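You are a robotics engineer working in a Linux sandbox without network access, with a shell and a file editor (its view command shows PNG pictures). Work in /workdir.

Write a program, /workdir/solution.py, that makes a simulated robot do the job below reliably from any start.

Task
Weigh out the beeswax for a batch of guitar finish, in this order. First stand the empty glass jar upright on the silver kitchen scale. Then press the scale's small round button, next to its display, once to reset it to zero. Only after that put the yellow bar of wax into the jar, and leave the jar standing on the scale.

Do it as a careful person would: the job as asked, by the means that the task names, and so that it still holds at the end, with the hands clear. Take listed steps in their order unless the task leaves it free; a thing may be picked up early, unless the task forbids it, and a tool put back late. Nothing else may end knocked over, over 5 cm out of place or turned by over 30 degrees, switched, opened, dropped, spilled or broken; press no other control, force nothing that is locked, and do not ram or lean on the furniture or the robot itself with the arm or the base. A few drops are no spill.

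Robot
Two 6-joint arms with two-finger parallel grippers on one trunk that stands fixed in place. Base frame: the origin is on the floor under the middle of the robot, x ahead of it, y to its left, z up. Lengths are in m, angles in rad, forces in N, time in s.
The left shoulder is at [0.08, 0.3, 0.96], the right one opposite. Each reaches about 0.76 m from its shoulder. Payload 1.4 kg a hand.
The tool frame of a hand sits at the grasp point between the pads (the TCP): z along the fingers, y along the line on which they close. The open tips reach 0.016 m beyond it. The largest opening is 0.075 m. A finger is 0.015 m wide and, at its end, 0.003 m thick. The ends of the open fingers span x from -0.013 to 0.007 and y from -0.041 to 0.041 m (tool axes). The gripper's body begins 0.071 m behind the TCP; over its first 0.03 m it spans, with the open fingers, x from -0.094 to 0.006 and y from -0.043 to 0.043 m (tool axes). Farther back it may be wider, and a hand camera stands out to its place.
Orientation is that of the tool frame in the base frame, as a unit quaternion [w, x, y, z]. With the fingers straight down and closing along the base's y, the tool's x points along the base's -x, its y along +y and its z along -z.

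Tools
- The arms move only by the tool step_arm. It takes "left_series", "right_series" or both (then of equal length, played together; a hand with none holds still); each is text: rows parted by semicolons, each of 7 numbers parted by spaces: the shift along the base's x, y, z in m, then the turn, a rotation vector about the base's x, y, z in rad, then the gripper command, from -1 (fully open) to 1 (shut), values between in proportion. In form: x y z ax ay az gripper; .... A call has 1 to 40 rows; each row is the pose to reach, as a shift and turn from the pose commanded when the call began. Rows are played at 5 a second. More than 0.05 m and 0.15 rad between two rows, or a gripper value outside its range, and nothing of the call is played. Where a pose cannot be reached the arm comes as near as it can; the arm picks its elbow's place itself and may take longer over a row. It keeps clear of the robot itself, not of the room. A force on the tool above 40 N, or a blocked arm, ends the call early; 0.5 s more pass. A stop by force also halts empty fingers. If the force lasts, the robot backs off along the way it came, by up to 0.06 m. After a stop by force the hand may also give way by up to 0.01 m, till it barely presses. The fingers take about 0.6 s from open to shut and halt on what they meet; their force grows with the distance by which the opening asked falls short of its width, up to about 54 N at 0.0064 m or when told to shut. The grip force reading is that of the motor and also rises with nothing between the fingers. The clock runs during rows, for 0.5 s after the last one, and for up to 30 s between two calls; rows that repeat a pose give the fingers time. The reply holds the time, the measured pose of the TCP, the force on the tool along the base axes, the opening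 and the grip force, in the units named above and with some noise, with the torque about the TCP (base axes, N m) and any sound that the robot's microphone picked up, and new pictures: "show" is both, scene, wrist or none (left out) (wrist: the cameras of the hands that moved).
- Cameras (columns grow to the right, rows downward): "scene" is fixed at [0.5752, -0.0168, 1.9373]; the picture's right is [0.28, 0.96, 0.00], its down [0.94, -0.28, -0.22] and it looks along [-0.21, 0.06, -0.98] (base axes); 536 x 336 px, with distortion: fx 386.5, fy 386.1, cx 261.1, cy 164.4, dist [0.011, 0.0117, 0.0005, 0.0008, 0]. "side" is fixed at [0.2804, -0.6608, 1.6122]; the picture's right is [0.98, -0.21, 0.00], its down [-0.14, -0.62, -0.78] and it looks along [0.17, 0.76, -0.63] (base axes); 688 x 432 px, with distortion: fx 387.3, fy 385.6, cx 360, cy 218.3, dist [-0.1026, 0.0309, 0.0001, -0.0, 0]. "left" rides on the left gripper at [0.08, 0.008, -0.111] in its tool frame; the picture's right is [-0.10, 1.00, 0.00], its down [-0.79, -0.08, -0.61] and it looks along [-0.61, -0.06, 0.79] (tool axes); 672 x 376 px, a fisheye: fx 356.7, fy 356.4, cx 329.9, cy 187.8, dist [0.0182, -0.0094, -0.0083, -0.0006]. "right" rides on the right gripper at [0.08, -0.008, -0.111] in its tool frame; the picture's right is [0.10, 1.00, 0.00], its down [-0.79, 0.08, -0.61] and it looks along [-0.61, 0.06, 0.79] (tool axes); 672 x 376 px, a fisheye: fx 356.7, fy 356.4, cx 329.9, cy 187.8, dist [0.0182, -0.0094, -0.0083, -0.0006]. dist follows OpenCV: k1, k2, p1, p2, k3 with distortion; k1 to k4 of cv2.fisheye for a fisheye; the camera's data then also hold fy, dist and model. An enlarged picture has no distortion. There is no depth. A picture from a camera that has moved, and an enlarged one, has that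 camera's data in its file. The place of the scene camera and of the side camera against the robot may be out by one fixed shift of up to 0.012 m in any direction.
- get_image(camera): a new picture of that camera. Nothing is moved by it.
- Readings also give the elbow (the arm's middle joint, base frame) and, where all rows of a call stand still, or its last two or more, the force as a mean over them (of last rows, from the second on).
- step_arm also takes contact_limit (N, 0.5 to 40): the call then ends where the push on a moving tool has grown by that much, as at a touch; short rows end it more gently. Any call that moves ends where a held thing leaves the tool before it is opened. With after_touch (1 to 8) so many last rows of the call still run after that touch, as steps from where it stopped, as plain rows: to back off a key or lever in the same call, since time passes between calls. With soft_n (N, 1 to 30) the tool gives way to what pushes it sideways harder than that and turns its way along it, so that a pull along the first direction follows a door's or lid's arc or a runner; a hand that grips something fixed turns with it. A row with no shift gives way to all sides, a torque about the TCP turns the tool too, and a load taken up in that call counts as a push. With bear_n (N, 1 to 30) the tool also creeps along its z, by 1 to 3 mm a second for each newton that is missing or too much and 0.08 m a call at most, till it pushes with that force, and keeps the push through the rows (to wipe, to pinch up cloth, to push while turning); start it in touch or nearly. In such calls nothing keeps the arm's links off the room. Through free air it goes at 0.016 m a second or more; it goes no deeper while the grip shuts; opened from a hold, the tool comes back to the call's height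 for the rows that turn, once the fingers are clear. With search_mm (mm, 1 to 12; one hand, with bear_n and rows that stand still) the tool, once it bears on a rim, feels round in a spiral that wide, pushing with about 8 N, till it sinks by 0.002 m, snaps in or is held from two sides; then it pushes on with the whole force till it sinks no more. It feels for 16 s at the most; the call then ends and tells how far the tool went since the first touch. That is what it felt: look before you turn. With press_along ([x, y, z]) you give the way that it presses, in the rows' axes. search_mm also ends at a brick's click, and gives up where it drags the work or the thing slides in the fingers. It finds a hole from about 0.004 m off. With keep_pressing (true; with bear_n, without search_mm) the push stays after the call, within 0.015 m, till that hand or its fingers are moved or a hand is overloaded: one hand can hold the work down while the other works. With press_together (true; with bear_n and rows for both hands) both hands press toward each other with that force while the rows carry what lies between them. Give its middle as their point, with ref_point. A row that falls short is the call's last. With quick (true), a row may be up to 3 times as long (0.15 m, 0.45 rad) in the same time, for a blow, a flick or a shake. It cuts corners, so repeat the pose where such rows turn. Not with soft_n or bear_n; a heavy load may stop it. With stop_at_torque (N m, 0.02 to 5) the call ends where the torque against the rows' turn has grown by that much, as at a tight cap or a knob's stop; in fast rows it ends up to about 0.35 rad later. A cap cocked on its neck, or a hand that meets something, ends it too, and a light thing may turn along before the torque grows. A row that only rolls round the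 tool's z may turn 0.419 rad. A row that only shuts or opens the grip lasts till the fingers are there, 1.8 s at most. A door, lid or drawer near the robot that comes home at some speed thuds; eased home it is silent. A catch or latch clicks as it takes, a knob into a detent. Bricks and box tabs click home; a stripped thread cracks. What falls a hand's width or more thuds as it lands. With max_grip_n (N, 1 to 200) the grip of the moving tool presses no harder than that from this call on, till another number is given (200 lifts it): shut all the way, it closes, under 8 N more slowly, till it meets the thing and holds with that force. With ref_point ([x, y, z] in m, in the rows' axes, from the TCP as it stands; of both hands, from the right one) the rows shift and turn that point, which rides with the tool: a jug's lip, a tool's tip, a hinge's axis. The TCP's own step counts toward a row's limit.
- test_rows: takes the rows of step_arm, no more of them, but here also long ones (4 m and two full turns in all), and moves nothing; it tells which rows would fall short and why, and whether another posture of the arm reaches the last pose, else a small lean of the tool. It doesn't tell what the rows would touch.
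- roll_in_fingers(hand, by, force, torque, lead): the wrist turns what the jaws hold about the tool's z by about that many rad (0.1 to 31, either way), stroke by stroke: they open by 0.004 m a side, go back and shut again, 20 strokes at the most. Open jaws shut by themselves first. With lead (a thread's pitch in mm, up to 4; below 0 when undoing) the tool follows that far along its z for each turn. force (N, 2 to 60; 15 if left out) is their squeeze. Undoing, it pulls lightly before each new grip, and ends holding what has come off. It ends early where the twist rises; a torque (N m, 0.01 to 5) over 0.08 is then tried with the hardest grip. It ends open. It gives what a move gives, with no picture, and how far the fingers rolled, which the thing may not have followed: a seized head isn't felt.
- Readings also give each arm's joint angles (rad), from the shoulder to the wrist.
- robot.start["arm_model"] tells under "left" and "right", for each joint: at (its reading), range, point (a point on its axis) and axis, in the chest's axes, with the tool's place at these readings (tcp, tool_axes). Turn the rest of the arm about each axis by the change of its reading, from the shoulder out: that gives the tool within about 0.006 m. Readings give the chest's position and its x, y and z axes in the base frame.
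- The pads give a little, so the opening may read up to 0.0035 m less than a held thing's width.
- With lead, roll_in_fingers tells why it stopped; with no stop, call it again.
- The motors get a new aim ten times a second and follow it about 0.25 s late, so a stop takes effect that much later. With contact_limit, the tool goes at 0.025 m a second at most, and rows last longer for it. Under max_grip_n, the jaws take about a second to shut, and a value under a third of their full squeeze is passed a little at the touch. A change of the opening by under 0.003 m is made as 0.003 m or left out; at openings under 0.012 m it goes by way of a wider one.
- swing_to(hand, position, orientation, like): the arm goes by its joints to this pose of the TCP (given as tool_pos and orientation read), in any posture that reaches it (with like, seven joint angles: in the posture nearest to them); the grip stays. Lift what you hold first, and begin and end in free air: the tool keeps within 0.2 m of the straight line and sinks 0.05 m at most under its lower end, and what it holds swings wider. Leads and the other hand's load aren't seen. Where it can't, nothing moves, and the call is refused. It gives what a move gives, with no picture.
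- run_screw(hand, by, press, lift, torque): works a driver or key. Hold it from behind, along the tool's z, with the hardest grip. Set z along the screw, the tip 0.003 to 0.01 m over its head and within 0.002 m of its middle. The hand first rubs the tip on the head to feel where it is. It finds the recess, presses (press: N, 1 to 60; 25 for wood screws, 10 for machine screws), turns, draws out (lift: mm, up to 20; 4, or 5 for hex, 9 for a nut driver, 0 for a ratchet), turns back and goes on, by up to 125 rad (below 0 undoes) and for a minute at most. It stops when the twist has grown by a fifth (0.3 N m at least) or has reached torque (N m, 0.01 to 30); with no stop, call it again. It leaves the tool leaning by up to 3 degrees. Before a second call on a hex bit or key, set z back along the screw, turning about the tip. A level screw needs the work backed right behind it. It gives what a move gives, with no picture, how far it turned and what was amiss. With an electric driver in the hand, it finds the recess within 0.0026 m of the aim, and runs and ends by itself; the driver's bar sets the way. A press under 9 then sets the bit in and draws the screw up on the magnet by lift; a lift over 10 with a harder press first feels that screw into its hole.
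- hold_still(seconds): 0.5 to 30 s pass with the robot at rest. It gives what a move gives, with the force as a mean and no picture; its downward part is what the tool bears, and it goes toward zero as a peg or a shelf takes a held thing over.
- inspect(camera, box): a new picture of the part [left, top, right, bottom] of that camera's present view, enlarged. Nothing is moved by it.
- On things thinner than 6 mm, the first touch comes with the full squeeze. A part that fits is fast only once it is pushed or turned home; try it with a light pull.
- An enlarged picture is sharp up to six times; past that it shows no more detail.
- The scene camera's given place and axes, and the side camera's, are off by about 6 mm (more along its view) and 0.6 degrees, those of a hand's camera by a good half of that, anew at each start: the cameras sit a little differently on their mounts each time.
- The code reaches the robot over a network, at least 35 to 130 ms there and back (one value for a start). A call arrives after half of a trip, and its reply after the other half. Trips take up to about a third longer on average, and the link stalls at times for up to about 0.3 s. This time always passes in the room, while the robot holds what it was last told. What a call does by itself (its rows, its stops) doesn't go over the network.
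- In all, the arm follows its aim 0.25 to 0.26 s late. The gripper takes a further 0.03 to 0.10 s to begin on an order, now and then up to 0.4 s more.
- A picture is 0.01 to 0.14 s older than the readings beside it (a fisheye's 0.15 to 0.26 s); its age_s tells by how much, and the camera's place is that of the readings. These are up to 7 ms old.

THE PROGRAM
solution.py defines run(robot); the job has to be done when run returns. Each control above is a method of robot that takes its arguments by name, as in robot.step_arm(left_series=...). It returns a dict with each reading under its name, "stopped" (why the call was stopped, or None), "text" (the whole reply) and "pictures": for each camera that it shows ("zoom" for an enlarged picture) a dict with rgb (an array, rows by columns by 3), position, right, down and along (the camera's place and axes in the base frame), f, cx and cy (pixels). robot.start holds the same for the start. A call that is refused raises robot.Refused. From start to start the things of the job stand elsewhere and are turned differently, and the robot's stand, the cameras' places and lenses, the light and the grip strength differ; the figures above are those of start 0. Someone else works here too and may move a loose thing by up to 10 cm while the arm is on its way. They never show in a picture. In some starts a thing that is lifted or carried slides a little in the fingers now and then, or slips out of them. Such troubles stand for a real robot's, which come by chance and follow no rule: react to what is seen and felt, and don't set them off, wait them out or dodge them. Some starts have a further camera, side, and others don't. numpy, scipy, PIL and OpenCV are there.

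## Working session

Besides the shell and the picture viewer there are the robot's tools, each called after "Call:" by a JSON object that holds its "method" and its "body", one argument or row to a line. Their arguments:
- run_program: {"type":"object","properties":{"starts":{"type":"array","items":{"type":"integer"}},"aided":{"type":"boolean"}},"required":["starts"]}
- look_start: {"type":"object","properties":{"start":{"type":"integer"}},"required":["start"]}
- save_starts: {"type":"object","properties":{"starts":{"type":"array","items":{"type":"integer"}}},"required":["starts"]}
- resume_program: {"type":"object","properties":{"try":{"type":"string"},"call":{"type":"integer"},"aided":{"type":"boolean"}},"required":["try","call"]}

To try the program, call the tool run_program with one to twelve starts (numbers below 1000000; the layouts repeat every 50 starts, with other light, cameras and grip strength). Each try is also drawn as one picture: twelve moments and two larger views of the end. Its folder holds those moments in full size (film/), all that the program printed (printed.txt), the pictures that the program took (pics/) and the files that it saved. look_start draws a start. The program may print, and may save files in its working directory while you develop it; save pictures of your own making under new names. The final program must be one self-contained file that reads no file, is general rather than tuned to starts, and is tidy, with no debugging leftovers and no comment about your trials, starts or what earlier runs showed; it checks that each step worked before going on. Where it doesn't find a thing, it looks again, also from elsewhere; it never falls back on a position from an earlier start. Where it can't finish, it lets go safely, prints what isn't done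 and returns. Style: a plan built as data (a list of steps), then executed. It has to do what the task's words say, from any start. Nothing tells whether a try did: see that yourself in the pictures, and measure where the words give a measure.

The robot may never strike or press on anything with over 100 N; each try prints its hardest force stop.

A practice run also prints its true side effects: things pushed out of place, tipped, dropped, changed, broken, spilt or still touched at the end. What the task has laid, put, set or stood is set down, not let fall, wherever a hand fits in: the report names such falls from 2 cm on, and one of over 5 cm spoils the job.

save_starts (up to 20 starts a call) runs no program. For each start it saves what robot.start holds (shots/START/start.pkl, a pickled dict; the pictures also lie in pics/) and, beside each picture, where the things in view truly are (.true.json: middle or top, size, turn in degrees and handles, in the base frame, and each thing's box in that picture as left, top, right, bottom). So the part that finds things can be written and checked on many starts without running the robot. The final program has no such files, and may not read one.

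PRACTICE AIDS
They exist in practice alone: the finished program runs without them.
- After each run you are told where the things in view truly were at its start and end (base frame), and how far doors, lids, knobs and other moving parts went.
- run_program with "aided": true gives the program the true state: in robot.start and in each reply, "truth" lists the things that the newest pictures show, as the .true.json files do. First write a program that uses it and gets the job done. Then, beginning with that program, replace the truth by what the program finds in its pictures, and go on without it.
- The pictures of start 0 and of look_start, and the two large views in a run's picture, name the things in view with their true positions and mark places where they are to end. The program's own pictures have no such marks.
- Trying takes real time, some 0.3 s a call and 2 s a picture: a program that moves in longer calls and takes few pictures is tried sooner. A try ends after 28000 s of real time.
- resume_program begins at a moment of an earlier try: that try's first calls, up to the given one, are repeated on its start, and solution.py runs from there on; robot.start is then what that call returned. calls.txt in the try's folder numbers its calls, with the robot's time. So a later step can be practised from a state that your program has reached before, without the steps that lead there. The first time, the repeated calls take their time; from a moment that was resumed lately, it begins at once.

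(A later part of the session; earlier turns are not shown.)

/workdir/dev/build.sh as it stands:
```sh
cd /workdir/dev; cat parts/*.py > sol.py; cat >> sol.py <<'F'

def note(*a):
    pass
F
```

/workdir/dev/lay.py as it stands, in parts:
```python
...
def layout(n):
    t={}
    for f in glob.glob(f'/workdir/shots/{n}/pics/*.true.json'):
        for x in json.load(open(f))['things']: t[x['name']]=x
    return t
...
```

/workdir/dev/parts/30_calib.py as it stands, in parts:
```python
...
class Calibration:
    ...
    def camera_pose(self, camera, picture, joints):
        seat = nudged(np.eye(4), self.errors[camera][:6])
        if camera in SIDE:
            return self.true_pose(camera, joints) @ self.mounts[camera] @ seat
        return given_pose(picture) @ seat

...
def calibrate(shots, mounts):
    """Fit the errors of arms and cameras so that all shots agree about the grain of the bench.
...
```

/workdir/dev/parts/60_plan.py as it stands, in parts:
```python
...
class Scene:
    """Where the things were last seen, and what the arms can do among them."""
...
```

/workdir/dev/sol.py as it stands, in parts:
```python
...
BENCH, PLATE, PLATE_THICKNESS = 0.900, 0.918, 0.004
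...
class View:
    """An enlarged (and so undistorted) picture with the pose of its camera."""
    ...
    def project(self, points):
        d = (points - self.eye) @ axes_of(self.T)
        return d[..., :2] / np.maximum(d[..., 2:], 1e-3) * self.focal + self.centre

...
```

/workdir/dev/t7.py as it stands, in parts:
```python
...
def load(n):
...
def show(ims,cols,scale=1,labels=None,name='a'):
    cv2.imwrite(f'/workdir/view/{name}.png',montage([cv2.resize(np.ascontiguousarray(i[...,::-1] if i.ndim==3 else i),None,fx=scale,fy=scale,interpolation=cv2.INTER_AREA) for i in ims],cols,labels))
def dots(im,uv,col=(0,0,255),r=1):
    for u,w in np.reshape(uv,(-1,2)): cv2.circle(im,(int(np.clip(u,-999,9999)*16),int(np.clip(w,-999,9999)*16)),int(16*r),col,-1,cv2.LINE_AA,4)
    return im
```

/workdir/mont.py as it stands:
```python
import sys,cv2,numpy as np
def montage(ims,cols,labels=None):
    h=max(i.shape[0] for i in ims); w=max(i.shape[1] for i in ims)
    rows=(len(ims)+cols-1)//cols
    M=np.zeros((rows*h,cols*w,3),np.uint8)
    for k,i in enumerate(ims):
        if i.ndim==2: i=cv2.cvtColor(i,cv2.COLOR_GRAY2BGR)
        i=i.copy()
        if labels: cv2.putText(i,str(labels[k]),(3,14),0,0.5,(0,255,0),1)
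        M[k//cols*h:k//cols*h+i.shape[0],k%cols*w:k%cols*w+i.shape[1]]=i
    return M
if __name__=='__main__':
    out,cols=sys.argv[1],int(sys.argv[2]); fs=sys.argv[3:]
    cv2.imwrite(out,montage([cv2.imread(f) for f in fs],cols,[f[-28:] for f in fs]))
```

```bash
cd /workdir; cat dev/parts/30_calib.py; cat dev/parts/40_find.py
```

```text
# ------------------------------------------------------------------------------ self-calibration

SAG = np.array([0.0, 0.025, 0.005, 0.032, 0.1, 0.0])  # each joint's give per metre of lever
BACKLASH = np.array([0.0021, 0, 0, 0, 0, 0.0006])

# Likely sizes of a camera's errors: its shift and turn, then its arm's, then the joints' offsets.
FIXED_ERRORS = np.array([0.005, 0.005, 0.01] + [0.006] * 3)
ARM_ERRORS = np.array([0.004] * 6 + [0.012, 0.005, 0.003, 0.003, 0.02, 0.005] + [0.008] * 3 + [0.04] * 3)

CHART_CORNER, CHART_STEP, CHART_SIZE = np.array([0.25, -0.55, BENCH]), 0.001, (750, 1150)
PATCH = 24


class Calibration:
    """Converts between what the robot reads and where its hands and cameras truly are."""

    def __init__(self, mounts, errors=()):
        self.mounts, self.errors = mounts, defaultdict(lambda: 0 * ARM_ERRORS, errors)

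    def _base(self, hand):
        return nudged(shift(shoulder(hand)), self.errors[hand][6:12]) @ shift(-shoulder(hand))

    def _bend(self, hand, q):
        return self.errors[hand][12:] + SAG * levers(hand, q)

    def true_pose(self, hand, joints):
        return self._base(hand) @ frames(hand, joints + self._bend(hand, joints))[-1]

    def joints(self, hand, T):
        """The readings for a true pose, and how far inside the arm's range they are."""
        q, stretch = solve(hand, inv(self._base(hand)) @ T)
        both = np.array([q - self._bend(hand, q), q])
        room = np.minimum(both - JOINT_LOW, JOINT_HIGH - both).min((0, -1))
        return both[0], np.minimum(room, 10 * stretch)

    def camera_pose(self, camera, picture, joints):
        seat = nudged(np.eye(4), self.errors[camera][:6])
        if camera in SIDE:
            return self.true_pose(camera, joints) @ self.mounts[camera] @ seat
        return given_pose(picture) @ seat

    def view(self, shot):
        return View(shot.picture, self.camera_pose(*shot))


def chart(view):
    """The bench's fine grain as seen from straight above, and where the view shows it."""
    def unfold(image):
        return view.unfold(np.float32(image), CHART_CORNER, CHART_STEP * X, CHART_STEP * Y, CHART_SIZE)

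    grey = view.rgb.mean(2)
    steep = view.rays(grid(*map(np.arange, grey.shape))[:, ::-1])[:, 2].reshape(grey.shape) < -0.3
    shown = unfold(steep & (blurred(grey, 3) > 60)) > 0.99
    light = np.log(unfold(grey) + 30)
    grain = blurred(light, 0.8) - blurred(light, 3)
    return shown * grain / np.sqrt(blurred(grain ** 2, 4) + 0.005 ** 2), shown


def window(image, row, column, half):
    return image[row - half:row + half, column - half:column + half]


def locate_patch(patch, area):
    """The offset (columns, rows) of a patch from the middle of an area, or None if it's unclear."""
    fit = cv2.matchTemplate(area, patch, cv2.TM_CCORR)
    _, top, _, (u, v) = cv2.minMaxLoc(fit)
    if min(u, v) == 0 or max(u, v) == len(fit) - 1 or top <= 0.15 * np.sum(patch ** 2):
        return None
    before, after = fit[[v, v - 1], [u - 1, u]], fit[[v, v + 1], [u + 1, u]]
    cv2.circle(fit, (u, v), 6, 0, -1)
    if fit.max() > 0.7 * top:
        return None
    return [u, v] + (after - before) / (4 * top - 2 * (after + before) + 1e-6) - len(fit) // 2


def match_grain(views, reach):
    """Spots of the bench that two views share: the views' numbers and the spot in each one's frame."""
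    charts, numbers, spots = [chart(view) for view in views], [], []
    edge = PATCH + reach
    for column, row in grid(*[np.arange(edge, size - edge, 32) for size in CHART_SIZE]):
        seeing = [k for k, (_, shown) in enumerate(charts) if window(shown, row, column, PATCH).all()]
        spot = CHART_CORNER + CHART_STEP * np.array([column, row, 0])
        for first, other in itertools.product(seeing[:1], seeing[1:]):
            offset = locate_patch(window(charts[first][0], row, column, PATCH),
                                  window(charts[other][0], row, column, edge))
            if offset is not None:
                numbers.append([first, other])
                spots.append([apply(inv(views[first].T), spot),
                              apply(inv(views[other].T), spot + CHART_STEP * np.append(offset, 0))])
    return np.reshape(numbers, (-1, 2)).astype(int), np.reshape(spots, (-1, 2, 3))


def calibrate(shots, mounts):
    """Fit the errors of arms and cameras so that all shots agree about the grain of the bench.

    Returns the calibration, and the spots that are thereby known to be part of the bench top.
    """
    cameras = np.array([shot.camera for shot in shots])
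    likely = {shot.camera: ARM_ERRORS if shot.camera in SIDE else FIXED_ERRORS for shot in shots}
    owners = np.repeat(list(likely), [len(sizes) for sizes in likely.values()])

    def model(x):
        return Calibration(mounts, {camera: x[owners == camera] * likely[camera] for camera in likely})

    def landings(x):
        guess, T = model(x), np.empty((len(shots), 4, 4))
        for camera in likely:
            own = [shot for shot in shots if shot.camera == camera]
            T[cameras == camera] = guess.camera_pose(camera, own[0].picture, np.array([s.joints for s in own]))
        return land(place_of(T)[numbers], np.einsum("nkij,nkj->nki", axes_of(T)[numbers], spots), BENCH)[..., :2]

    def residuals(x, tolerance):
        return np.append(soften(np.diff(landings(x), axis=1), tolerance), x)

    x, lost = np.zeros(len(owners)), list(SIDE)
    for wrist in [(0, 0, 0), *grid([1.5, -1.5], [1, -1], [0])]:
        for hand in lost:
            x[owners == hand] = np.append(np.zeros(len(ARM_ERRORS) - 3), wrist)
        for reach, tolerances in ((64, (0.02, 0.005, 0.0015)), (32, (0.005, 0.001)), (10, (0.0005,))):
            numbers, spots = match_grain([model(x).view(shot) for shot in shots], reach)
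            for tolerance in tolerances:
                x = least_squares(residuals, x, args=(tolerance,), ftol=1e-4, max_nfev=15).x
        met = landings(x)
        agreed = norm(met[:, 0] - met[:, 1], axis=1) < 0.001
        sound = np.bincount(numbers[agreed].ravel(), minlength=len(shots)) >= 8
        lost = [hand for hand in SIDE if sound[cameras == hand].mean() < 0.6]
        note("calibration", len(numbers), 1000 * np.median(norm(met[:, 0] - met[:, 1], axis=1)), np.bincount(numbers[agreed].ravel()), x)
        if not lost:
            confirmed, counts = np.unique(met[agreed, 0], axis=0, return_counts=True)
            return model(x), confirmed[counts >= 2]
    raise Setback("the cameras don't agree about the bench")


# ------------------------------------------------------------------------------ finding things
#
# Each finder takes views, a guessed pose and how far from it to search. It returns the pose that
# fits best, and whether the views clearly show the thing there.

def ring(radius, count):
    """Points and tangents of a level circle."""
    out = level(np.arange(count) * 2 * np.pi / count)
    return radius * out, np.cross(UP, out)


def rectangle(half, corner, count):
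    """Points and tangents of a level rectangle's sides, without its corners."""
    out, along = (np.repeat(v, count, 0) for v in ring(1, 4))
    half = np.append(half, 0)
    return out * half + along * (half - corner) * np.tile(np.linspace(-1, 1, count), 4)[:, None], along


def scale_edges(view, candidates, blur, count):
    """How clearly the plate, the display and the button show, for each (x, y, heading)."""
    parts = [rectangle(SCALE_HALF, SCALE_CORNER, 2 * count), rectangle(DISPLAY_HALF, 0.003, count),
             ring(BUTTON_RADIUS, 2 * count)]
    places = [-0.001 * UP, DISPLAY_AT, BUTTON_AT - 0.0015 * UP]
    T = turn(UP, candidates[:, 2], candidates * (X + Y) + PLATE * UP)
    points = apply(T, np.vstack([part[0] + place for part, place in zip(parts, places)]))
    tangents = np.vstack([part[1] for part in parts]) @ axes_of(T).swapaxes(1, 2)
    facing = np.sum(np.cross(tangents, UP) * (view.eye - points), -1) > 0
    points[:, :8 * count, 2] -= PLATE_THICKNESS * facing[:, :8 * count]
    return view.edge_strength(points, tangents, blur, 0.05).mean(1)


def jar_edges(view, T, blur, count):
    """How clearly the rim, the foot and the sides of the jar show, for each pose."""
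    out, along = ring(1, 4 * count)
    circles = [JAR_RADIUS * out + JAR_HEIGHT * UP, JAR_BORE * out + JAR_HEIGHT * UP,
               (JAR_RADIUS - 0.001) * out, (JAR_BORE - 0.0005) * out + JAR_FLOOR * UP]
    eye = apply(inv(T), view.eye)
    spread = np.arccos(JAR_RADIUS / np.maximum(norm(eye[:, :2], axis=1), JAR_RADIUS))
    rungs = np.outer(np.linspace(0.1, 0.9, 2 * count), JAR_HEIGHT * UP)
    sides = [JAR_RADIUS * level(heading_of(eye) + s * spread)[:, None] + rungs for s in (-1, 1)]
    points = np.concatenate([apply(T, part) for part in circles + sides], 1)
    tangents = np.vstack([along] * 4 + [UP] * 4 * count) @ axes_of(T).swapaxes(1, 2)
    return view.edge_strength(points, tangents, blur, 0.015).mean(1)


def fit_edges(views, edges, candidates, steps, near, coarse):
    """Refine the best few candidates from a coarse blur (in m) to a fine one."""
    def score(blur, count, pool=np.mean):
        return lambda c: pool([edges(view, c, blur * view.density(near), count) for view in views], 0)

    starts = peaks(score(coarse, 3), candidates, 8, 4 * coarse)
    best = max((climb(score(0.0015, 6), start, steps, 2) for start in starts), key=lambda fit: fit[1])[0]
    best = climb(score(0.0005, 12), best, np.divide(steps, 3), 3)[0]
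    note("edges", best, [edges(view, best[None], 0.0005 * view.density(near), 12)[0].round(2).item() for view in views])
    return best, score(0.0005, 12, np.max)(best[None])[0]


def find_scale(views, guess, reach, floor):
    spins = span(np.pi if reach > 0.03 else 0.3, 0.15)
    candidates = [*guess[:2, 3], heading_of(guess[:, 0])] + grid(span(reach, 0.012), span(reach, 0.012), spins)
    (x, y, heading), clarity = fit_edges(views, scale_edges, candidates, [0.003, 0.003, 0.03], place_of(guess), 0.005)
    return turn(UP, heading, (x, y, PLATE)), clarity > 0.45


def find_jar(views, guess, reach, floor):
    def standing(xy):
        return shift(np.column_stack([xy, floor(xy)]))

    candidates = guess[:2, 3] + grid(span(reach, 0.004), span(reach, 0.004))
    best, clarity = fit_edges(views, lambda view, xy, *detail: jar_edges(view, standing(xy), *detail),
                              candidates, [0.002, 0.002], place_of(guess), 0.002)
    return standing(best[None])[0], clarity > 0.3


def yellow(view):
    red, green, blue = np.moveaxis(blurred(view.rgb, 1), 2, 0) + 8
    return (green ** 2 > 1.2 * red * blue) & (green > 1.4 * blue) & (red > 0.9 * green) & (red > 40)


def wax_outlines(views, near, reach):
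    """For each view that shows a yellow patch near a point: the rays along the patch's outline."""
    outlines = []
    for view in views:
        patches = cv2.findContours(np.uint8(yellow(view)), cv2.RETR_EXTERNAL, cv2.CHAIN_APPROX_NONE)[0]
        density = view.density(near)
        patches = [p for p in patches if cv2.contourArea(p) > (0.015 * density) ** 2
                   and norm(p[:, 0] - view.project(near), axis=1).min() < (1.5 * reach + 0.03) * density]
        if patches:
            outline = max(patches, key=cv2.contourArea)
            outlines.append((view.eye, view.rays(outline[np.linspace(0, len(outline) - 1, 80).astype(int)])))
    return outlines


def fit_wax(outlines, guess, play):
    """The bar's pose whose sides the outline rays graze; rays that hit it may be a finger's outline.

    Also gives the misfit, and the share of grazing rays in the best view.
    """
    def gaps(x):
        T = nudged(guess, x)
        points = [eye + rays[:, None] * (rays @ (place_of(T) - eye) + span(0.044, 0.002)[:, None]).T[..., None]
                  for eye, rays in outlines]
        return box_distance(apply(inv(T), np.array(points)), WAX_HALF, WAX_ROUNDING).min(-1)

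    def residuals(x, tolerance):
        gap = gaps(x).reshape(-1, 1)
        return np.concatenate([soften(gap, tolerance), 3 * soften(np.maximum(gap, 0), 0.006), x / play])

    x = np.zeros(6)
    for tolerance in (0.004, 0.0008):
        fit = least_squares(residuals, x, args=(tolerance,), x_scale=[0.003] * 3 + [0.1] * 3, ftol=1e-3, max_nfev=20)
        x = fit.x
    return nudged(guess, x), fit.cost, np.mean(np.abs(gaps(x)) < 0.0012, 1).max()


def lying(axis, heading, xy, floor):
    """Poses of the bar at rest with one of its axes upright."""
    axes = np.roll(np.eye(3), axis + 1, 1)
    return turn(UP, heading, np.column_stack([xy, floor(xy) + WAX_HALF[axis]])) @ pose(axes, (0, 0, 0))


def find_wax(views, guess, reach, floor):
    outlines = wax_outlines(views, place_of(guess), reach)
    if not outlines:
        return guess, False
    eye, rays = outlines[0]
    xy = land(eye, rays.mean(0)[None], BENCH + 0.02)[:, :2]
    starts = np.vstack([lying(axis, np.arange(3) * np.pi / 3, xy, floor) for axis in range(3)])
    for play, needed in (([1, 1, 1e-5, 1e-4, 1e-4, 9], 0.7), ([1, 1, 0.005, 0.3, 0.3, 9], 0.85)):
        T, cost, share = min((fit_wax(outlines, start, play) for start in starts), key=lambda fit: fit[1])
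        note("wax", place_of(T), cost, share, len(outlines))
        if share > needed:
            return T, True
    return T, False
```

```bash
cd /workdir; cat dev/parts/50_rig.py; cat dev/parts/60_plan.py; cat dev/lay.py; cat dev/t7.py
```

```text
# ------------------------------------------------------------------------------ the robot

BRISK, CALM, GENTLE = (0.035, 0.1), (0.02, 0.07), (0.006, 0.04)  # shift and turn per row
GRIP_FORCE = 35


def straight(A, B, count):
    return nudged(A, np.outer(np.linspace(0, 1, count), difference(A, B)))


def sizes(steps):
    """The lengths of the shift and of the turn in pose differences."""
    return norm(np.reshape(steps, (*np.shape(steps)[:-1], 2, 3)), axis=-1)


def paced(hand, joints, pace):
    """Rows of joint angles along a path, as far apart as the pace allows."""
    def spread(path, marks, count):
        return np.column_stack([np.interp(np.linspace(0, marks[-1], count), marks, q) for q in path.T])

    dense = spread(joints, np.arange(len(joints)), 200)
    tools = frames(hand, dense)[-1]
    rows = np.append(0, np.cumsum((sizes(difference(tools[:-1], tools[1:])) / pace).max(1) + 1e-6))
    return spread(dense, rows, int(rows[-1]) + 2)[1:]


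class Rig:
    """The arms and cameras, addressed by their true poses."""

    def __init__(self, robot):
        self.robot, self.reply, self.cameras = robot, robot.start, robot.start["pictures"]
        self.ordered = {hand: self._read(hand) for hand in SIDE}
        self.driven = dict(self.ordered)  # the joint angles behind the gears' backlash
        self.jaws = {hand: self.opening(hand) for hand in SIDE}
        self.model = Calibration({hand: inv(read_pose(self.reply, hand)) @ given_pose(self.cameras[hand])
                                  for hand in SIDE})

    def _read(self, hand):
        return solve(hand, read_pose(self.reply, hand))[0]

    def at(self, hand):
        return self.model.true_pose(hand, self.driven[hand])

    def opening(self, hand):
        return self.reply[f"{hand}_grip_width"]

    def _series(self, hand, joints):
        tools = frames(hand, joints)[-1]
        rows = difference(frames(hand, self.ordered[hand])[-1], tools)
        grip = np.clip(1 - 2 * self.jaws[hand] / OPEN, -1, 1)
        return ";".join(" ".join(f"{v:.5f}" for v in [*row, grip]) for row in rows)

    def play(self, orders, **options):
        """Play rows of joint angles, for one hand or both."""
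        length = max(map(len, orders.values()))
        for numbers in np.array_split(np.arange(length), (length + 39) // 40):
            parts = {hand: np.take(rows, numbers, 0, mode="clip") for hand, rows in orders.items()}
            series = {f"{hand}_series": self._series(hand, part) for hand, part in parts.items()}
            self.reply = self.robot.step_arm(**series, **options)
            note("call", self.reply, orders, options)
            trouble = self.reply["stopped"] or next((key for key in self.reply if "out of reach" in key), None)
            for hand in SIDE:
                read = self._read(hand)
                self.driven[hand] = np.clip(self.driven[hand], read - BACKLASH, read + BACKLASH)
                if hand in parts:
                    self.ordered[hand] = read if trouble else parts[hand][-1]
            if trouble:
                raise Setback(f"a move ended early ({trouble})")

    def follow(self, paths, pace, **options):
        self.play({hand: paced(hand, np.vstack([self.ordered[hand], self.model.joints(hand, path)[0]]), pace)
                   for hand, path in paths.items()}, **options)

    def settle(self, hand, goal, within=0.0012):
        """Order more and more until the soft joints have got there. Returns the distance left."""
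        for _ in range(6):
            note("settle", difference(self.at(hand), goal) * ([1000] * 3 + [57.3] * 3))
            if (sizes(difference(self.at(hand), goal)) < (within, 15 * within)).all():
                break
            more = np.clip(0.6 * (self.model.joints(hand, goal)[0] - self.driven[hand]), -0.008, 0.008)
            self.play({hand: [np.clip(self.ordered[hand] + more, JOINT_LOW, JOINT_HIGH)]})
        return norm(place_of(goal) - place_of(self.at(hand)))

    def pause(self, *hands, rows=2, **options):
        self.play({hand: [self.ordered[hand]] * rows for hand in hands}, **options)

    def set_jaws(self, hand, opening):
        self.jaws[hand] = opening
        self.pause(hand, rows=4, max_grip_n=GRIP_FORCE)

    def enlarge(self, camera, box):
        picture = self.robot.inspect(camera=camera, box=[int(v) for v in box])["pictures"]["zoom"]
        return Shot(camera, picture, self.driven.get(camera))

    def close_ups(self, point, radius, cameras):
        """Enlarged shots of what lies around a point, from those cameras that face it."""
        shots = []
        for camera in cameras:
            lens = self.cameras[camera]
            seen = apply(inv(self.model.camera_pose(camera, lens, self.driven.get(camera))), point)
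            angle = np.arctan2(norm(seen[:2]), seen[2])
            out = angle if lens.get("model") == "fisheye" else np.tan(angle)
            out *= 1 + lens.get("dist", [0])[0] * out ** 2
            middle = lens["f"] * out * unit(seen[:2]) + [lens["cx"], lens["cy"]]
            half = lens["f"] * np.arctan2(radius, norm(seen) if camera in SIDE else seen[2])
            low, high = np.maximum(middle - half, 0), np.minimum(middle + half, np.shape(lens["rgb"])[1::-1])
            if angle < 1.1 and (high - low > 0.7 * half).all():
                shots.append(self.enlarge(camera, [*low, *high]))
        return shots

    def views(self, point, radius):
        return [self.model.view(shot) for shot in self.close_ups(point, radius, self.cameras)]


# ------------------------------------------------------------------------------ planning

LEAST_ROOM, LEAST_GAP, TRAVEL_GAP = 0.05, 0.0025, 0.014

# Ways to take a thing, as tool poses in its frame: where to close, and how it then sits in the jaws.
Grasps = namedtuple("Grasps", "takes holds costs width opening")
Goals = namedtuple("Goals", "poses costs hover release")
Carry = namedtuple("Carry", "cost hand take hold width opening")


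def hand_shape(opening):
    """Balls (middles in the tool frame, radii) that cover the fingers, the gripper and its camera."""
    parts = [(finger_corners(side, opening, np.linspace(0, 0.068, 14)), 0.0) for side in (-1, 1)]
    parts += [(grid([-0.075, -0.045, -0.012], [-0.03, 0.03], [-0.078]), 0.028),
              (grid([-0.044], [0], [-0.12, -0.17]), 0.045), (grid([0.01, 0.05, 0.089], [0], [-0.122]), 0.022)]
    return np.vstack([p for p, _ in parts]), np.concatenate([np.full(len(p), r) for p, r in parts])


def scale_distance(points):
    return box_distance(points + 0.02 * UP, np.append(SCALE_HALF, 0.02))


def jar_distance(points):
    section = np.stack([norm(points[..., :2], axis=-1) - JAR_BORE, points[..., 2]], -1)
    half = np.array([JAR_RADIUS - JAR_BORE, JAR_HEIGHT]) / 2
    return box_distance(section - half, half)


def wax_distance(points):
    return box_distance(points, WAX_HALF)


Thing = namedtuple("Thing", "find middle radius distance surface")
THINGS = {
    "scale": Thing(find_scale, np.zeros(3), 0.14, scale_distance, None),
    "jar": Thing(find_jar, JAR_HEIGHT / 2 * UP, 0.07, jar_distance,
                 np.vstack([ring(JAR_RADIUS, 12)[0] + z * UP for z in (0, JAR_HEIGHT)])),
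    "wax": Thing(find_wax, np.zeros(3), 0.05, wax_distance,
                 grid(span(1, 0.125), [-1, 0, 1], [-1, 1]) * (WAX_HALF - 0.001)),
}


class Scene:
    """Where the things were last seen, and what the arms can do among them."""

    def __init__(self, model, bench_spots):
        self.model, self.poses = model, {}
        outline = cv2.convexHull(np.float32(bench_spots))
        spots = grid(np.arange(0.3, 0.62, 0.025), span(0.45, 0.025))
        inside = np.array([cv2.pointPolygonTest(outline, tuple(spot), True) for spot in spots])
        self.spots, self.spot_room = spots[inside > 0.02], inside[inside > 0.02]

    def floor(self, xy):
        """The height of what a thing would stand on."""
        points = np.column_stack([xy, np.full(len(xy), BENCH)])
        return np.where(scale_distance(apply(inv(self.poses["scale"]), points)) < 0, PLATE, BENCH)

    def distance(self, points, without):
        """From points to the nearest thing, leaving one out."""
        return np.min([THINGS[name].distance(apply(inv(T), points))
                       for name, T in self.poses.items() if name != without], 0)

    def gap(self, tools, shape, without=None):
        points = apply(tools, shape[0])
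        return (np.minimum(self.distance(points, without), points[..., 2] - BENCH) - shape[1]).min(-1)

    def strain(self, hand, tools, opening, without=None):
        """How awkward tool poses are: infinite where they're out of reach or would touch something."""
        room, cost = self.model.joints(hand, tools)[1], np.full(len(tools), np.inf)
        fits = room > LEAST_ROOM
        gap = np.maximum(self.gap(tools[fits], hand_shape(opening), without), 1e-6)
        cost[fits] = np.where(gap > LEAST_GAP, 0.04 / room[fits] + 0.002 / gap, np.inf)
        return cost

    def free_spots(self, name):
        """Places on the bench to put a thing for a while, with a cost for being cramped."""
        apart = self.distance(np.column_stack([self.spots, np.full(len(self.spots), PLATE)]), name)
        free = apart > 0.055
        return self.spots[free], 0.04 / self.spot_room[free] + 0.04 / apart[free]

    def best_pair(self, hand, name, holds, costs, width, goals):
        """The cheapest (cost, hold's number, goal's number) for putting a thing down."""
        totals, best = np.add.outer(costs, goals.costs), (np.inf, 0, 0)
        order = np.argsort(totals, axis=None)
        for first in range(0, len(order), 3000):
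            i, j = np.unravel_index(order[first:first + 3000], totals.shape)
            if totals[i[0], j[0]] >= best[0] - 0.3:
                break
            cost = totals[i, j] + self.strain(hand, goals.poses[j] @ holds[i], min(width + goals.release, OPEN), name)
            best = min(best, (cost.min(), i[cost.argmin()], j[cost.argmin()]))
        return best

    def best_carry(self, name, families, choices):
        """The best way to take a thing so that it can go to the first possible choice of goals."""
        for goals in choices:
            carries = []
            for hand, grasps in itertools.product(SIDE, families):
                tools = self.poses[name] @ grasps.takes.reshape(-1, 4, 4)
                costs = grasps.costs + self.strain(hand, tools, grasps.opening).reshape(grasps.costs.shape)
                cost, i, _ = self.best_pair(hand, name, grasps.holds, costs.min(1), grasps.width, goals)
                carries.append(Carry(cost, hand, grasps.takes[i, costs[i].argmin()], grasps.holds[i], *grasps[3:]))
            carry = min(carries, key=lambda c: c.cost)
            if np.isfinite(carry.cost):
                return carry
        raise Setback(f"no hand can reach the {name} where it is")

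    def rise(self, hand, T, height, pivot=None):
        """A path straight up from a pose. Where reach runs out, the hand leans over about a pivot."""
        pivot, share = place_of(T) if pivot is None else pivot, np.linspace(0, 1, 13)
        axis = unit(np.cross(place_of(T) - shoulder(hand), UP))
        paths = [turn(axis, lean * share, pivot) @ shift(np.outer(share, height * UP) - pivot) @ T
                 for lean in np.arange(0, 0.7, 0.03)]
        return max(paths, key=lambda path: min(self.model.joints(hand, path[3:])[1].min(), 0.8 * LEAST_ROOM))

    def route(self, hand, start, goal, shape, without):
        """A clear path between two poses: straight if possible, else in an arch."""
        a, b = self.model.joints(hand, np.array([start, goal]))[0]
        share = np.linspace(0, 1, 41)[:, None]
        across, arch = a + (b - a) * (1 - np.cos(np.pi * share)) / 2, np.sin(np.pi * share) * np.eye(6)[1]
        paths = [straight(start, goal, 41)]
        paths += [self.model.true_pose(hand, across - lift * arch) for lift in (0, 0.05, 0.1, 0.2, 0.3, 0.45, 0.6)]
        gaps = [min(self.gap(path[2:-2], shape, without).min(), TRAVEL_GAP)
                if self.model.joints(hand, path[2:])[1].min() > 0.02 else -1 for path in paths]
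        note("route", 1000 * np.array(gaps))
        if max(gaps) < LEAST_GAP:
            raise Setback("the way is blocked")
        return paths[np.argmax(gaps)][1:]


def jar_grasps():
    """Pinches of the wall, with the part of the fingers that crosses the rim centred on the jar."""
    heading, side, lean = grid(np.arange(0, 2 * np.pi, 0.35), [-1, 1], np.arange(0.3, 1.26, 0.05)).T
    back, front = np.tan(lean), np.tan(0.73 - lean)
    tip = 0.011 * (np.cos(lean) - np.sin(lean) * front)
    depth = np.maximum((0.028 - tip) / (back + front), 0.013)
    corner = np.column_stack([(depth * (back - front) - tip) / 2, side * JAR_BORE, JAR_HEIGHT - depth])
    holds = turn(UP, heading) @ aim(corner, 0, lean) @ shift(-TIP)
    return [Grasps(holds[:, None], holds, (lean ** 4)[:, None], 0.007, 0.03)]


def jar_goals(scene):
    """Near the middle of the plate; failing that, on the bench where the other hand can take over."""
    def standing(places, costs, hover):
        number, heading = grid(np.arange(len(places)), np.arange(24)).T
        return Goals(turn(UP, heading * np.pi / 12, places[number]), costs[number], hover, 0.02)

    offsets = grid(span(0.021, 0.007), span(0.021, 0.007), [0])
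    offsets = offsets[norm(offsets, axis=1) < 0.023]
    plate = apply(scene.poses["scale"], offsets)
    filler = min(map(shoulder, SIDE), key=lambda at: norm(at - place_of(scene.poses["wax"])))
    stretch = np.maximum(norm((plate - filler)[:, :2], axis=1) - 0.53, 0)
    spots, cramped = scene.free_spots("jar")
    spots = np.column_stack([spots, scene.floor(spots)])
    taker = min(map(shoulder, SIDE), key=lambda at: norm(at - plate[0]))
    return [standing(plate, (norm(offsets, axis=1) / 0.02) ** 2 + (stretch / 0.04) ** 2, 0.018),
            standing(spots, cramped + 30 * np.maximum(norm(spots - taker, axis=1), 0.5), 0.036)]


def wax_grasps(wax):
    """Pinches of the bar from above, across either level axis; the jaws may close a little askew."""
    upright = np.abs(wax[2, :3]).argmax()
    up, families = np.eye(3)[upright] * np.sign(wax[2, upright]), []
    for axis in sorted({0, 1, 2} - {upright}):
        axes = np.column_stack([np.cross(np.eye(3)[axis], up), np.eye(3)[axis], up])
        half = WAX_HALF @ np.abs(axes)
        depths = [0.012, 0.016] if upright == 0 else [0.016, 0.021]
        heading, lean, along, depth = grid([0, np.pi], span(1.12, 0.08), span(1, 0.5) * (half[0] - 0.01), depths).T
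        tip = np.column_stack([along, 0 * along, half[2] - depth + 0.0055 * np.abs(np.sin(lean))])
        opening = min(2 * half[1] + 0.028, OPEN)
        skews = span(0.42, 0.14) if axis > 0 else np.zeros(1)
        takes = np.stack([pose(axes, (0, 0, 0)) @ turn(UP, heading) @ aim(tip, skew, lean) @ shift(-TIP * UP)
                          for skew in skews], 1)
        costs = (along / 0.02) ** 2 + 0.02 / depth + [4, 0.5, 0][axis]
        families.append(Grasps(takes, takes[:, len(skews) // 2], np.add.outer(costs, (skews / 0.16) ** 2),
                               2 * half[1], opening))
    return families


def wax_goals(scene):
    """On end in the jar; failing that, on end on the bench; failing that, flat within easy reach."""
    def either_way_up(poses, costs, *rest):
        return Goals(np.vstack([poses, poses @ turn(Y, np.pi)]), np.tile(costs, 2), *rest)

    spots, cramped = scene.free_spots("wax")
    number, step = grid(np.arange(len(spots)), np.arange(36)).T
    xy, heading = spots[number], step * np.pi / 18
    hand = min(SIDE, key=lambda h: norm(shoulder(h) - place_of(scene.poses["wax"])))
    out = xy - shoulder(hand)[:2]
    facing = heading + np.pi * (np.cos(heading - heading_of(out)) < 0)

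    on_end = lying(0, heading, xy, scene.floor)
    retake = scene.strain(hand, aim(place_of(on_end) + 0.035 * UP, facing, 0.95), 0.05, "wax")
    flat = lying(2, heading, xy, scene.floor)
    unhandy = 10 * np.abs(norm(out, axis=1) - 0.42) + 8 * np.sin(heading - heading_of(out)) ** 2
    choices = [either_way_up(on_end, cramped[number] + retake, 0.03, 0.024),
               either_way_up(flat, cramped[number] + unhandy, 0.035, 0.024)]

    if abs(scene.poses["wax"][2, 0]) > 0.9:
        heading, aside, fall = grid(span(np.pi, np.pi / 18), span(0.006, 0.003), np.arange(0.001, 0.04, 0.003)).T
        inside = lying(0, heading, scene.poses["jar"][:2, 3] + aside[:, None] * level(heading)[:, :2],
                       lambda _: PLATE + JAR_FLOOR + fall)
        choices.insert(0, either_way_up(inside, (aside / 0.008) ** 2 + 150 * fall + 2 * (fall > 0.017), None, 0.007))
    return choices


import json,glob,pickle,numpy as np
def layout(n):
    t={}
    for f in glob.glob(f'/workdir/shots/{n}/pics/*.true.json'):
        for x in json.load(open(f))['things']: t[x['name']]=x
    return t
if __name__=='__main__':
  for n in range(30):
    t=layout(n); s=np.array(t['kitchen scale']['centre'][:2]); j=np.array(t['brush jar']['centre'][:2]); w=np.array(t['beeswax bar']['centre'][:2])
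    L=np.array([.06,.3]);R=np.array([.06,-.3]); N=np.linalg.norm
    rel=(t['beeswax bar']['yaw']-np.degrees(np.arctan2(*(w-R)[::-1]))+90)%180-90
    print(n,'jar L %.2f R %.2f | scale'%(N(j-L),N(j-R)),s,'%4.0f L %.2f R %.2f | wax'%(t['kitchen scale']['yaw']+90,N(s-L),N(s-R)),w,'R %.2f rel %4.0f'%(N(w-R),rel),'| pencil',t['pencil']['centre'][:2] if 'pencil' in t else None)
import sys; sys.path.insert(0,'/workdir')
import sol,pickle,time,os
from sol import *
from mont import montage
np.set_printoptions(linewidth=200,suppress=True,precision=1)
N=[1,5,11,14,15,22,25,28]
def load(n):
    D=pickle.load(open(f'/workdir/runs/007_start{n}/log.pkl','rb')); st=D['start']
    D['mounts']={h:inv(read_pose(st,h))@given_pose(st['pictures'][h]) for h in SIDE}
    prev={h:np.array([-.7,-.39,1.7,1.46,1.57,0]) for h in SIDE}; S=[]
    for c,p in D['shots']:
        q=None
        if c in SIDE: r=solve(c,given_pose(p)@inv(D['mounts'][c]))[0]; q=r-BACKLASH*np.sign(r-prev[c]); prev[c]=r
        S.append(Shot(c,p,q))
    D['shots']=S
    return D
def truth(r): return {t['name']:t for t in r['truth']}
def true_scale(r):
    s=truth(r)['kitchen scale']; return turn(UP,np.radians(s['yaw']+90),[*s['centre'][:2],PLATE])
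def show(ims,cols,scale=1,labels=None,name='a'):
    cv2.imwrite(f'/workdir/view/{name}.png',montage([cv2.resize(np.ascontiguousarray(i[...,::-1] if i.ndim==3 else i),None,fx=scale,fy=scale,interpolation=cv2.INTER_AREA) for i in ims],cols,labels))
def dots(im,uv,col=(0,0,255),r=1):
    for u,w in np.reshape(uv,(-1,2)): cv2.circle(im,(int(np.clip(u,-999,9999)*16),int(np.clip(w,-999,9999)*16)),int(16*r),col,-1,cv2.LINE_AA,4)
    return im
```

View /workdir/start0/pics/000_side.png

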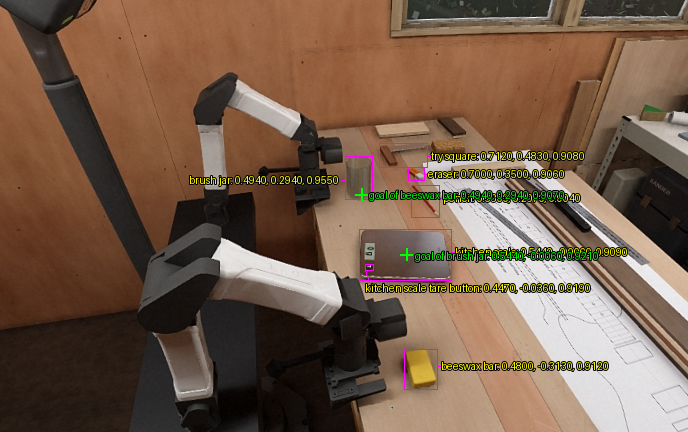

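```bash
cd /workdir; cat solution.py | tail -70; cat dev/d1.py; ls runs; ls runs/007_start1; python3 -c "
import sys; sys.path.insert(0,'dev')
from lay import *
import pprint
pprint.pprint(layout(0))"
```

```text
import sys; sys.path.insert(0,'/workdir/dev')
import sol,pickle
from sol import *
SURVEY=[(0.36, 0.21, 1.11, -1.2, 0.8, -1.5),(0.49, 0.32, 1.1, -0.8, 1.0, -1.4),(0.52, 0.23, 1.1, -0.5, 0.9, -1.4),(.45,.18,1.08,-.4,.45,0),(0.4, 0.2, 1.09, 0.8, 0.9, 0.6),(0.5, 0.2, 1.09, 0.6, 0.9, 0.7),(0.33, 0.26, 1.13, 0.2, 0.8, 1.5),(0.52, 0.34, 1.11, -0.5, 0.7, 1.4),(0.5, 0.31, 1.13, -0.7, 0.9, 1.2),(.36,.28,1.08,-.3,.55,0)]
PARK=(.2,.42,1.08,.7,.35,0)
def mk(h,c): s=SIDE[h]; return aim([c[0],s*c[1],c[2]],s*c[3],c[4],s*c[5])
np.set_printoptions(precision=1,suppress=True,linewidth=200)
def run(robot):
    f=open('log.txt','w'); sol.note=lambda *a:print(*a,file=f,flush=True)
    g=Rig(robot); out=dict(start=robot.start,shots=[],views=[],fingers=[])
    def both(c): g.follow({h:by_joints(h,g.at(h),mk(h,c))+[mk(h,c)]*2 for h in SIDE})
    g.follow({h:straight(g.at(h),shifted(g.at(h),UP*max(1.0-g.at(h)[2,3],0)),BRISK) for h in SIDE})
    both(PARK)
    for c in g.fixed:
        for P in grid([.48,.78],[-.25,.05,.35],[BENCH]):
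            p=g.close_up(c,P,.17)
            if p: out['shots'].append((c,p))
    for c in g.fixed:
        r=robot.get_image(camera=c); out['views'].append((c,'all',r,r['pictures'][c])); tr={t['name']:t for t in r['truth']}
        for k,n,s in (('scale','kitchen scale',.15),('jar','brush jar',.09),('wax','beeswax bar',.07)):
            if n in tr: out['views'].append((c,k,r,g.close_up(c,np.array(tr[n]['centre']),s)))
    for c in SURVEY:
        both(c)
        for h in SIDE: out['shots'].append((h,g.enlarge(h,[115,0,555,300])))
    for h in SIDE:
        for d in ([.0,0,0],[.01,0,0],[0,.01,0],[0,0,.01],[0,0,0]):
            T=shifted(mk(h,SURVEY[-1]),d); g.follow({h:[T]}); g.settle(h,T)
    for o in (.075,.045,.025,0):
        g.jaws={h:o for h in SIDE}; g.play({h:[g.ordered[h]]*4 for h in SIDE})
        for h in SIDE: out['fingers'].append((h,g.opening(h),g.enlarge(h,[115,60,555,376])))
    pickle.dump(out,open('log.pkl','wb'))
from t7 import *
np.set_printoptions(precision=1)
L=[]; sol.note=lambda *a:L.append(a[2:])
floor=lambda xy:np.full(len(xy),BENCH); ims=[]
for n in N:
    D=load(n); m=Calibration(D['mounts'],pickle.load(open(f'c8_{n}.pkl','rb'))); tr=truth(D['start'])
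    tt=dict(scale=true_scale(D['start']),jar=shift([*tr['brush jar']['centre'][:2],BENCH]),wax=turn(UP,np.radians(tr['beeswax bar']['yaw']),tr['beeswax bar']['centre']))
    for k,f in dict(scale=find_scale,jar=find_jar,wax=find_wax).items():
        V=[m.view(Shot(c,p,None)) for c,kk,r,p in D['views'] if kk==k]; H=[m.view(s) for s in D['shots'] if s.camera==('left' if k=='jar' else 'right')]
        P=place_of(tt[k]); H=min(H,key=lambda v:norm(v.project(P)-[336,230])); o=[]
        for vs in (V[:1],V[1:],[H]):
            if not vs: continue
            t=time.time(); T,ok=f(vs,shift([.01,-.01,0])@tt[k],.1 if vs[0] is not H else .02,floor); o.append(f'{(place_of(T)-P)*1000} {(np.degrees(heading_of(T[:,0])-heading_of(tt[k][:,0]))+90)%180-90:.1f} {"ok" if ok else "NO"} {np.round(L[-1],2).ravel().tolist()} {time.time()-t:.1f}s')
            if k=='jar' and n in N[:5]:
                v=vs[0]; im=np.uint8(v.rgb); c=np.maximum(v.project(P+.055*UP).astype(int),160); out=ring(1,24)[0]
                dots(im,v.project(apply(T,np.vstack([JAR_RADIUS*out+JAR_HEIGHT*UP,JAR_BORE*out+JAR_HEIGHT*UP,JAR_RADIUS*out]))),r=.4); ims.append(im[c[1]-160:c[1]+160,c[0]-150:c[0]+150])
        print(n,k,' | '.join(o))
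show(ims,5,1.25)
003_start0
004_start4
005_start13
005_start21
005_start4
005_start6
006_start0
006_start10
006_start15
006_start2
006_start3
006_start7
006_start8
006_start9
007_start1
007_start11
007_start14
007_start15
007_start22
007_start25
007_start28
007_start5
calls.txt
film
film.png
log.pkl
log.txt
pics
printed.txt
solution.py
{'beeswax bar': {'centre': [0.48, -0.313, 0.912],
                 'foot_top_z': [0.9, 0.925],
                 'name': 'beeswax bar',
                 'size': [0.07, 0.045, 0.025],
                 'tilt': 0,
                 'yaw': -92.0},
 'brush jar': {'centre': [0.494, 0.294, 0.955],
               'foot_top_z': [0.9, 1.01],
               'name': 'brush jar',
               'size': [0.076, 0.076, 0.11],
               'tilt': 0,
               'yaw': 92.0},
 'eraser': {'centre': [0.7, 0.35, 0.906],
            'foot_top_z': [0.9, 0.912],
            'name': 'eraser',
            'size': [0.062, 0.022, 0.012],
            'tilt': 0,
            'yaw': -70.0},
 'kitchen scale': {'box': [-28, 333, 170, 455],
                   'centre': [0.544, -0.006, 0.909],
                   'foot_top_z': [0.9, 0.918],
                   'name': 'kitchen scale',
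                   'size': [0.17, 0.22, 0.018],
                   'tilt': 0,
                   'yaw': -105.0},
 'kitchen scale tare button': {'axis': [0.0, 0.0, -1.0],
                               'box': [-9, 358, 8, 373],
                               'centre': [0.447, -0.036, 0.919],
                               'handles': [[0.447, -0.036, 0.921]],
                               'moves': 'slides',
                               'name': 'kitchen scale tare button',
                               'now': -0.0,
                               'shut_open': [0.0, 0.002]},
 'pencil': {'centre': [0.68, 0.207, 0.904],
            'foot_top_z': [0.9, 0.907],
            'name': 'pencil',
            'size': [0.166, 0.008, 0.007],
            'tilt': 0,
            'yaw': -82.0},
 'try square': {'box': [475, 377, 581, 438],
                'centre': [0.712, 0.483, 0.908],
                'foot_top_z': [0.9, 0.916],
                'name': 'try square',
                'size': [0.12, 0.17, 0.016],
                'tilt': 0,
                'yaw': -88.0}}
```

```bash
cd /workdir/dev; sh build.sh; cat > c10.py <<'E'
from t7 import *
sol.note=lambda *a:print(*a[:4])
ims=[]
for n in N:
    D=load(n); t=time.time(); m,spots=calibrate(D['shots'],D['mounts']); print(n,time.time()-t,len(spots))
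    pickle.dump((dict(m.errors),spots),open(f'c10_{n}.pkl','wb'))
    p=D['start']['pictures']['scene']; v=View(p,m.camera_pose('scene',p,None)); im=np.array(p['rgb']).copy()
    sc=Scene(m,spots)
    dots(im,v.project(np.column_stack([spots,np.full(len(spots),BENCH)])),(0,0,255),1.2)
    dots(im,v.project(np.column_stack([sc.spots,np.full(len(sc.spots),BENCH)])),(255,0,0),.8)
    ims.append(im)
show(ims,3,1)
E
python3 c10.py
```

```text
calibration 1625 0.3912185438831712 [197 440  95 266 285  66  24  72  55  30  46  36  92  96  40  55   9  46  50  50  20  42  24  47  70  88  53  31  52  45  47  49]
1 20.90173840522766 200
calibration 1486 0.37771736001872525 [278 330  55 101 128  86 148  42 249 108  39  96  28  47  54  62  20  55   2  42  65  98  41  76  54  64  44  62]
5 19.184895515441895 182
calibration 1674 0.44352632825409044 [141 289 250 175  33 238  52 133 215  36  91  80  42  52  29  52  46  77  36  56  18  58  72  92  69  85  63  63  40  59]
11 18.023051023483276 176
calibration 1675 0.3907640239686435 [357 284 126 141 202  35 118  52  41 118  90  63  76  90  39  33  25  23  56  60  40  49  35  48  72  97  56  74  47  59  49  77]
14 21.94615077972412 196
calibration 1463 0.4603005102813355 [409 129  59 207 228  54  40  21  69  17  21  28  68  62  46  52  37  36  32  40  48  49  23  42  85  66  53  60  49  51  48  49]
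15 20.162359952926636 158
calibration 1705 0.4093240677538959 [341 241 176 105 325  77  30  45  40  76  99  44  98  81  47  58  41  42  55  66  57  50  16  54  72  99  32  94  39  76  52  60]
22 21.505144834518433 183
calibration 1411 0.43418798509796125 [296 254 120 113 172  91  63  22  44  18  99  30  35  61  33  38  40  56  49  55  33  49  70  68  65  51  62  41  50  54]
25 19.518839836120605 162
calibration 1590 0.5186449341862949 [289 264 176 187 207  39  55  69  59  73  40  65  58  32  44  20  12  53  54  46  50  36  39  42  78  45  51  53  50  46  42]
28 17.98247003555298 185
```

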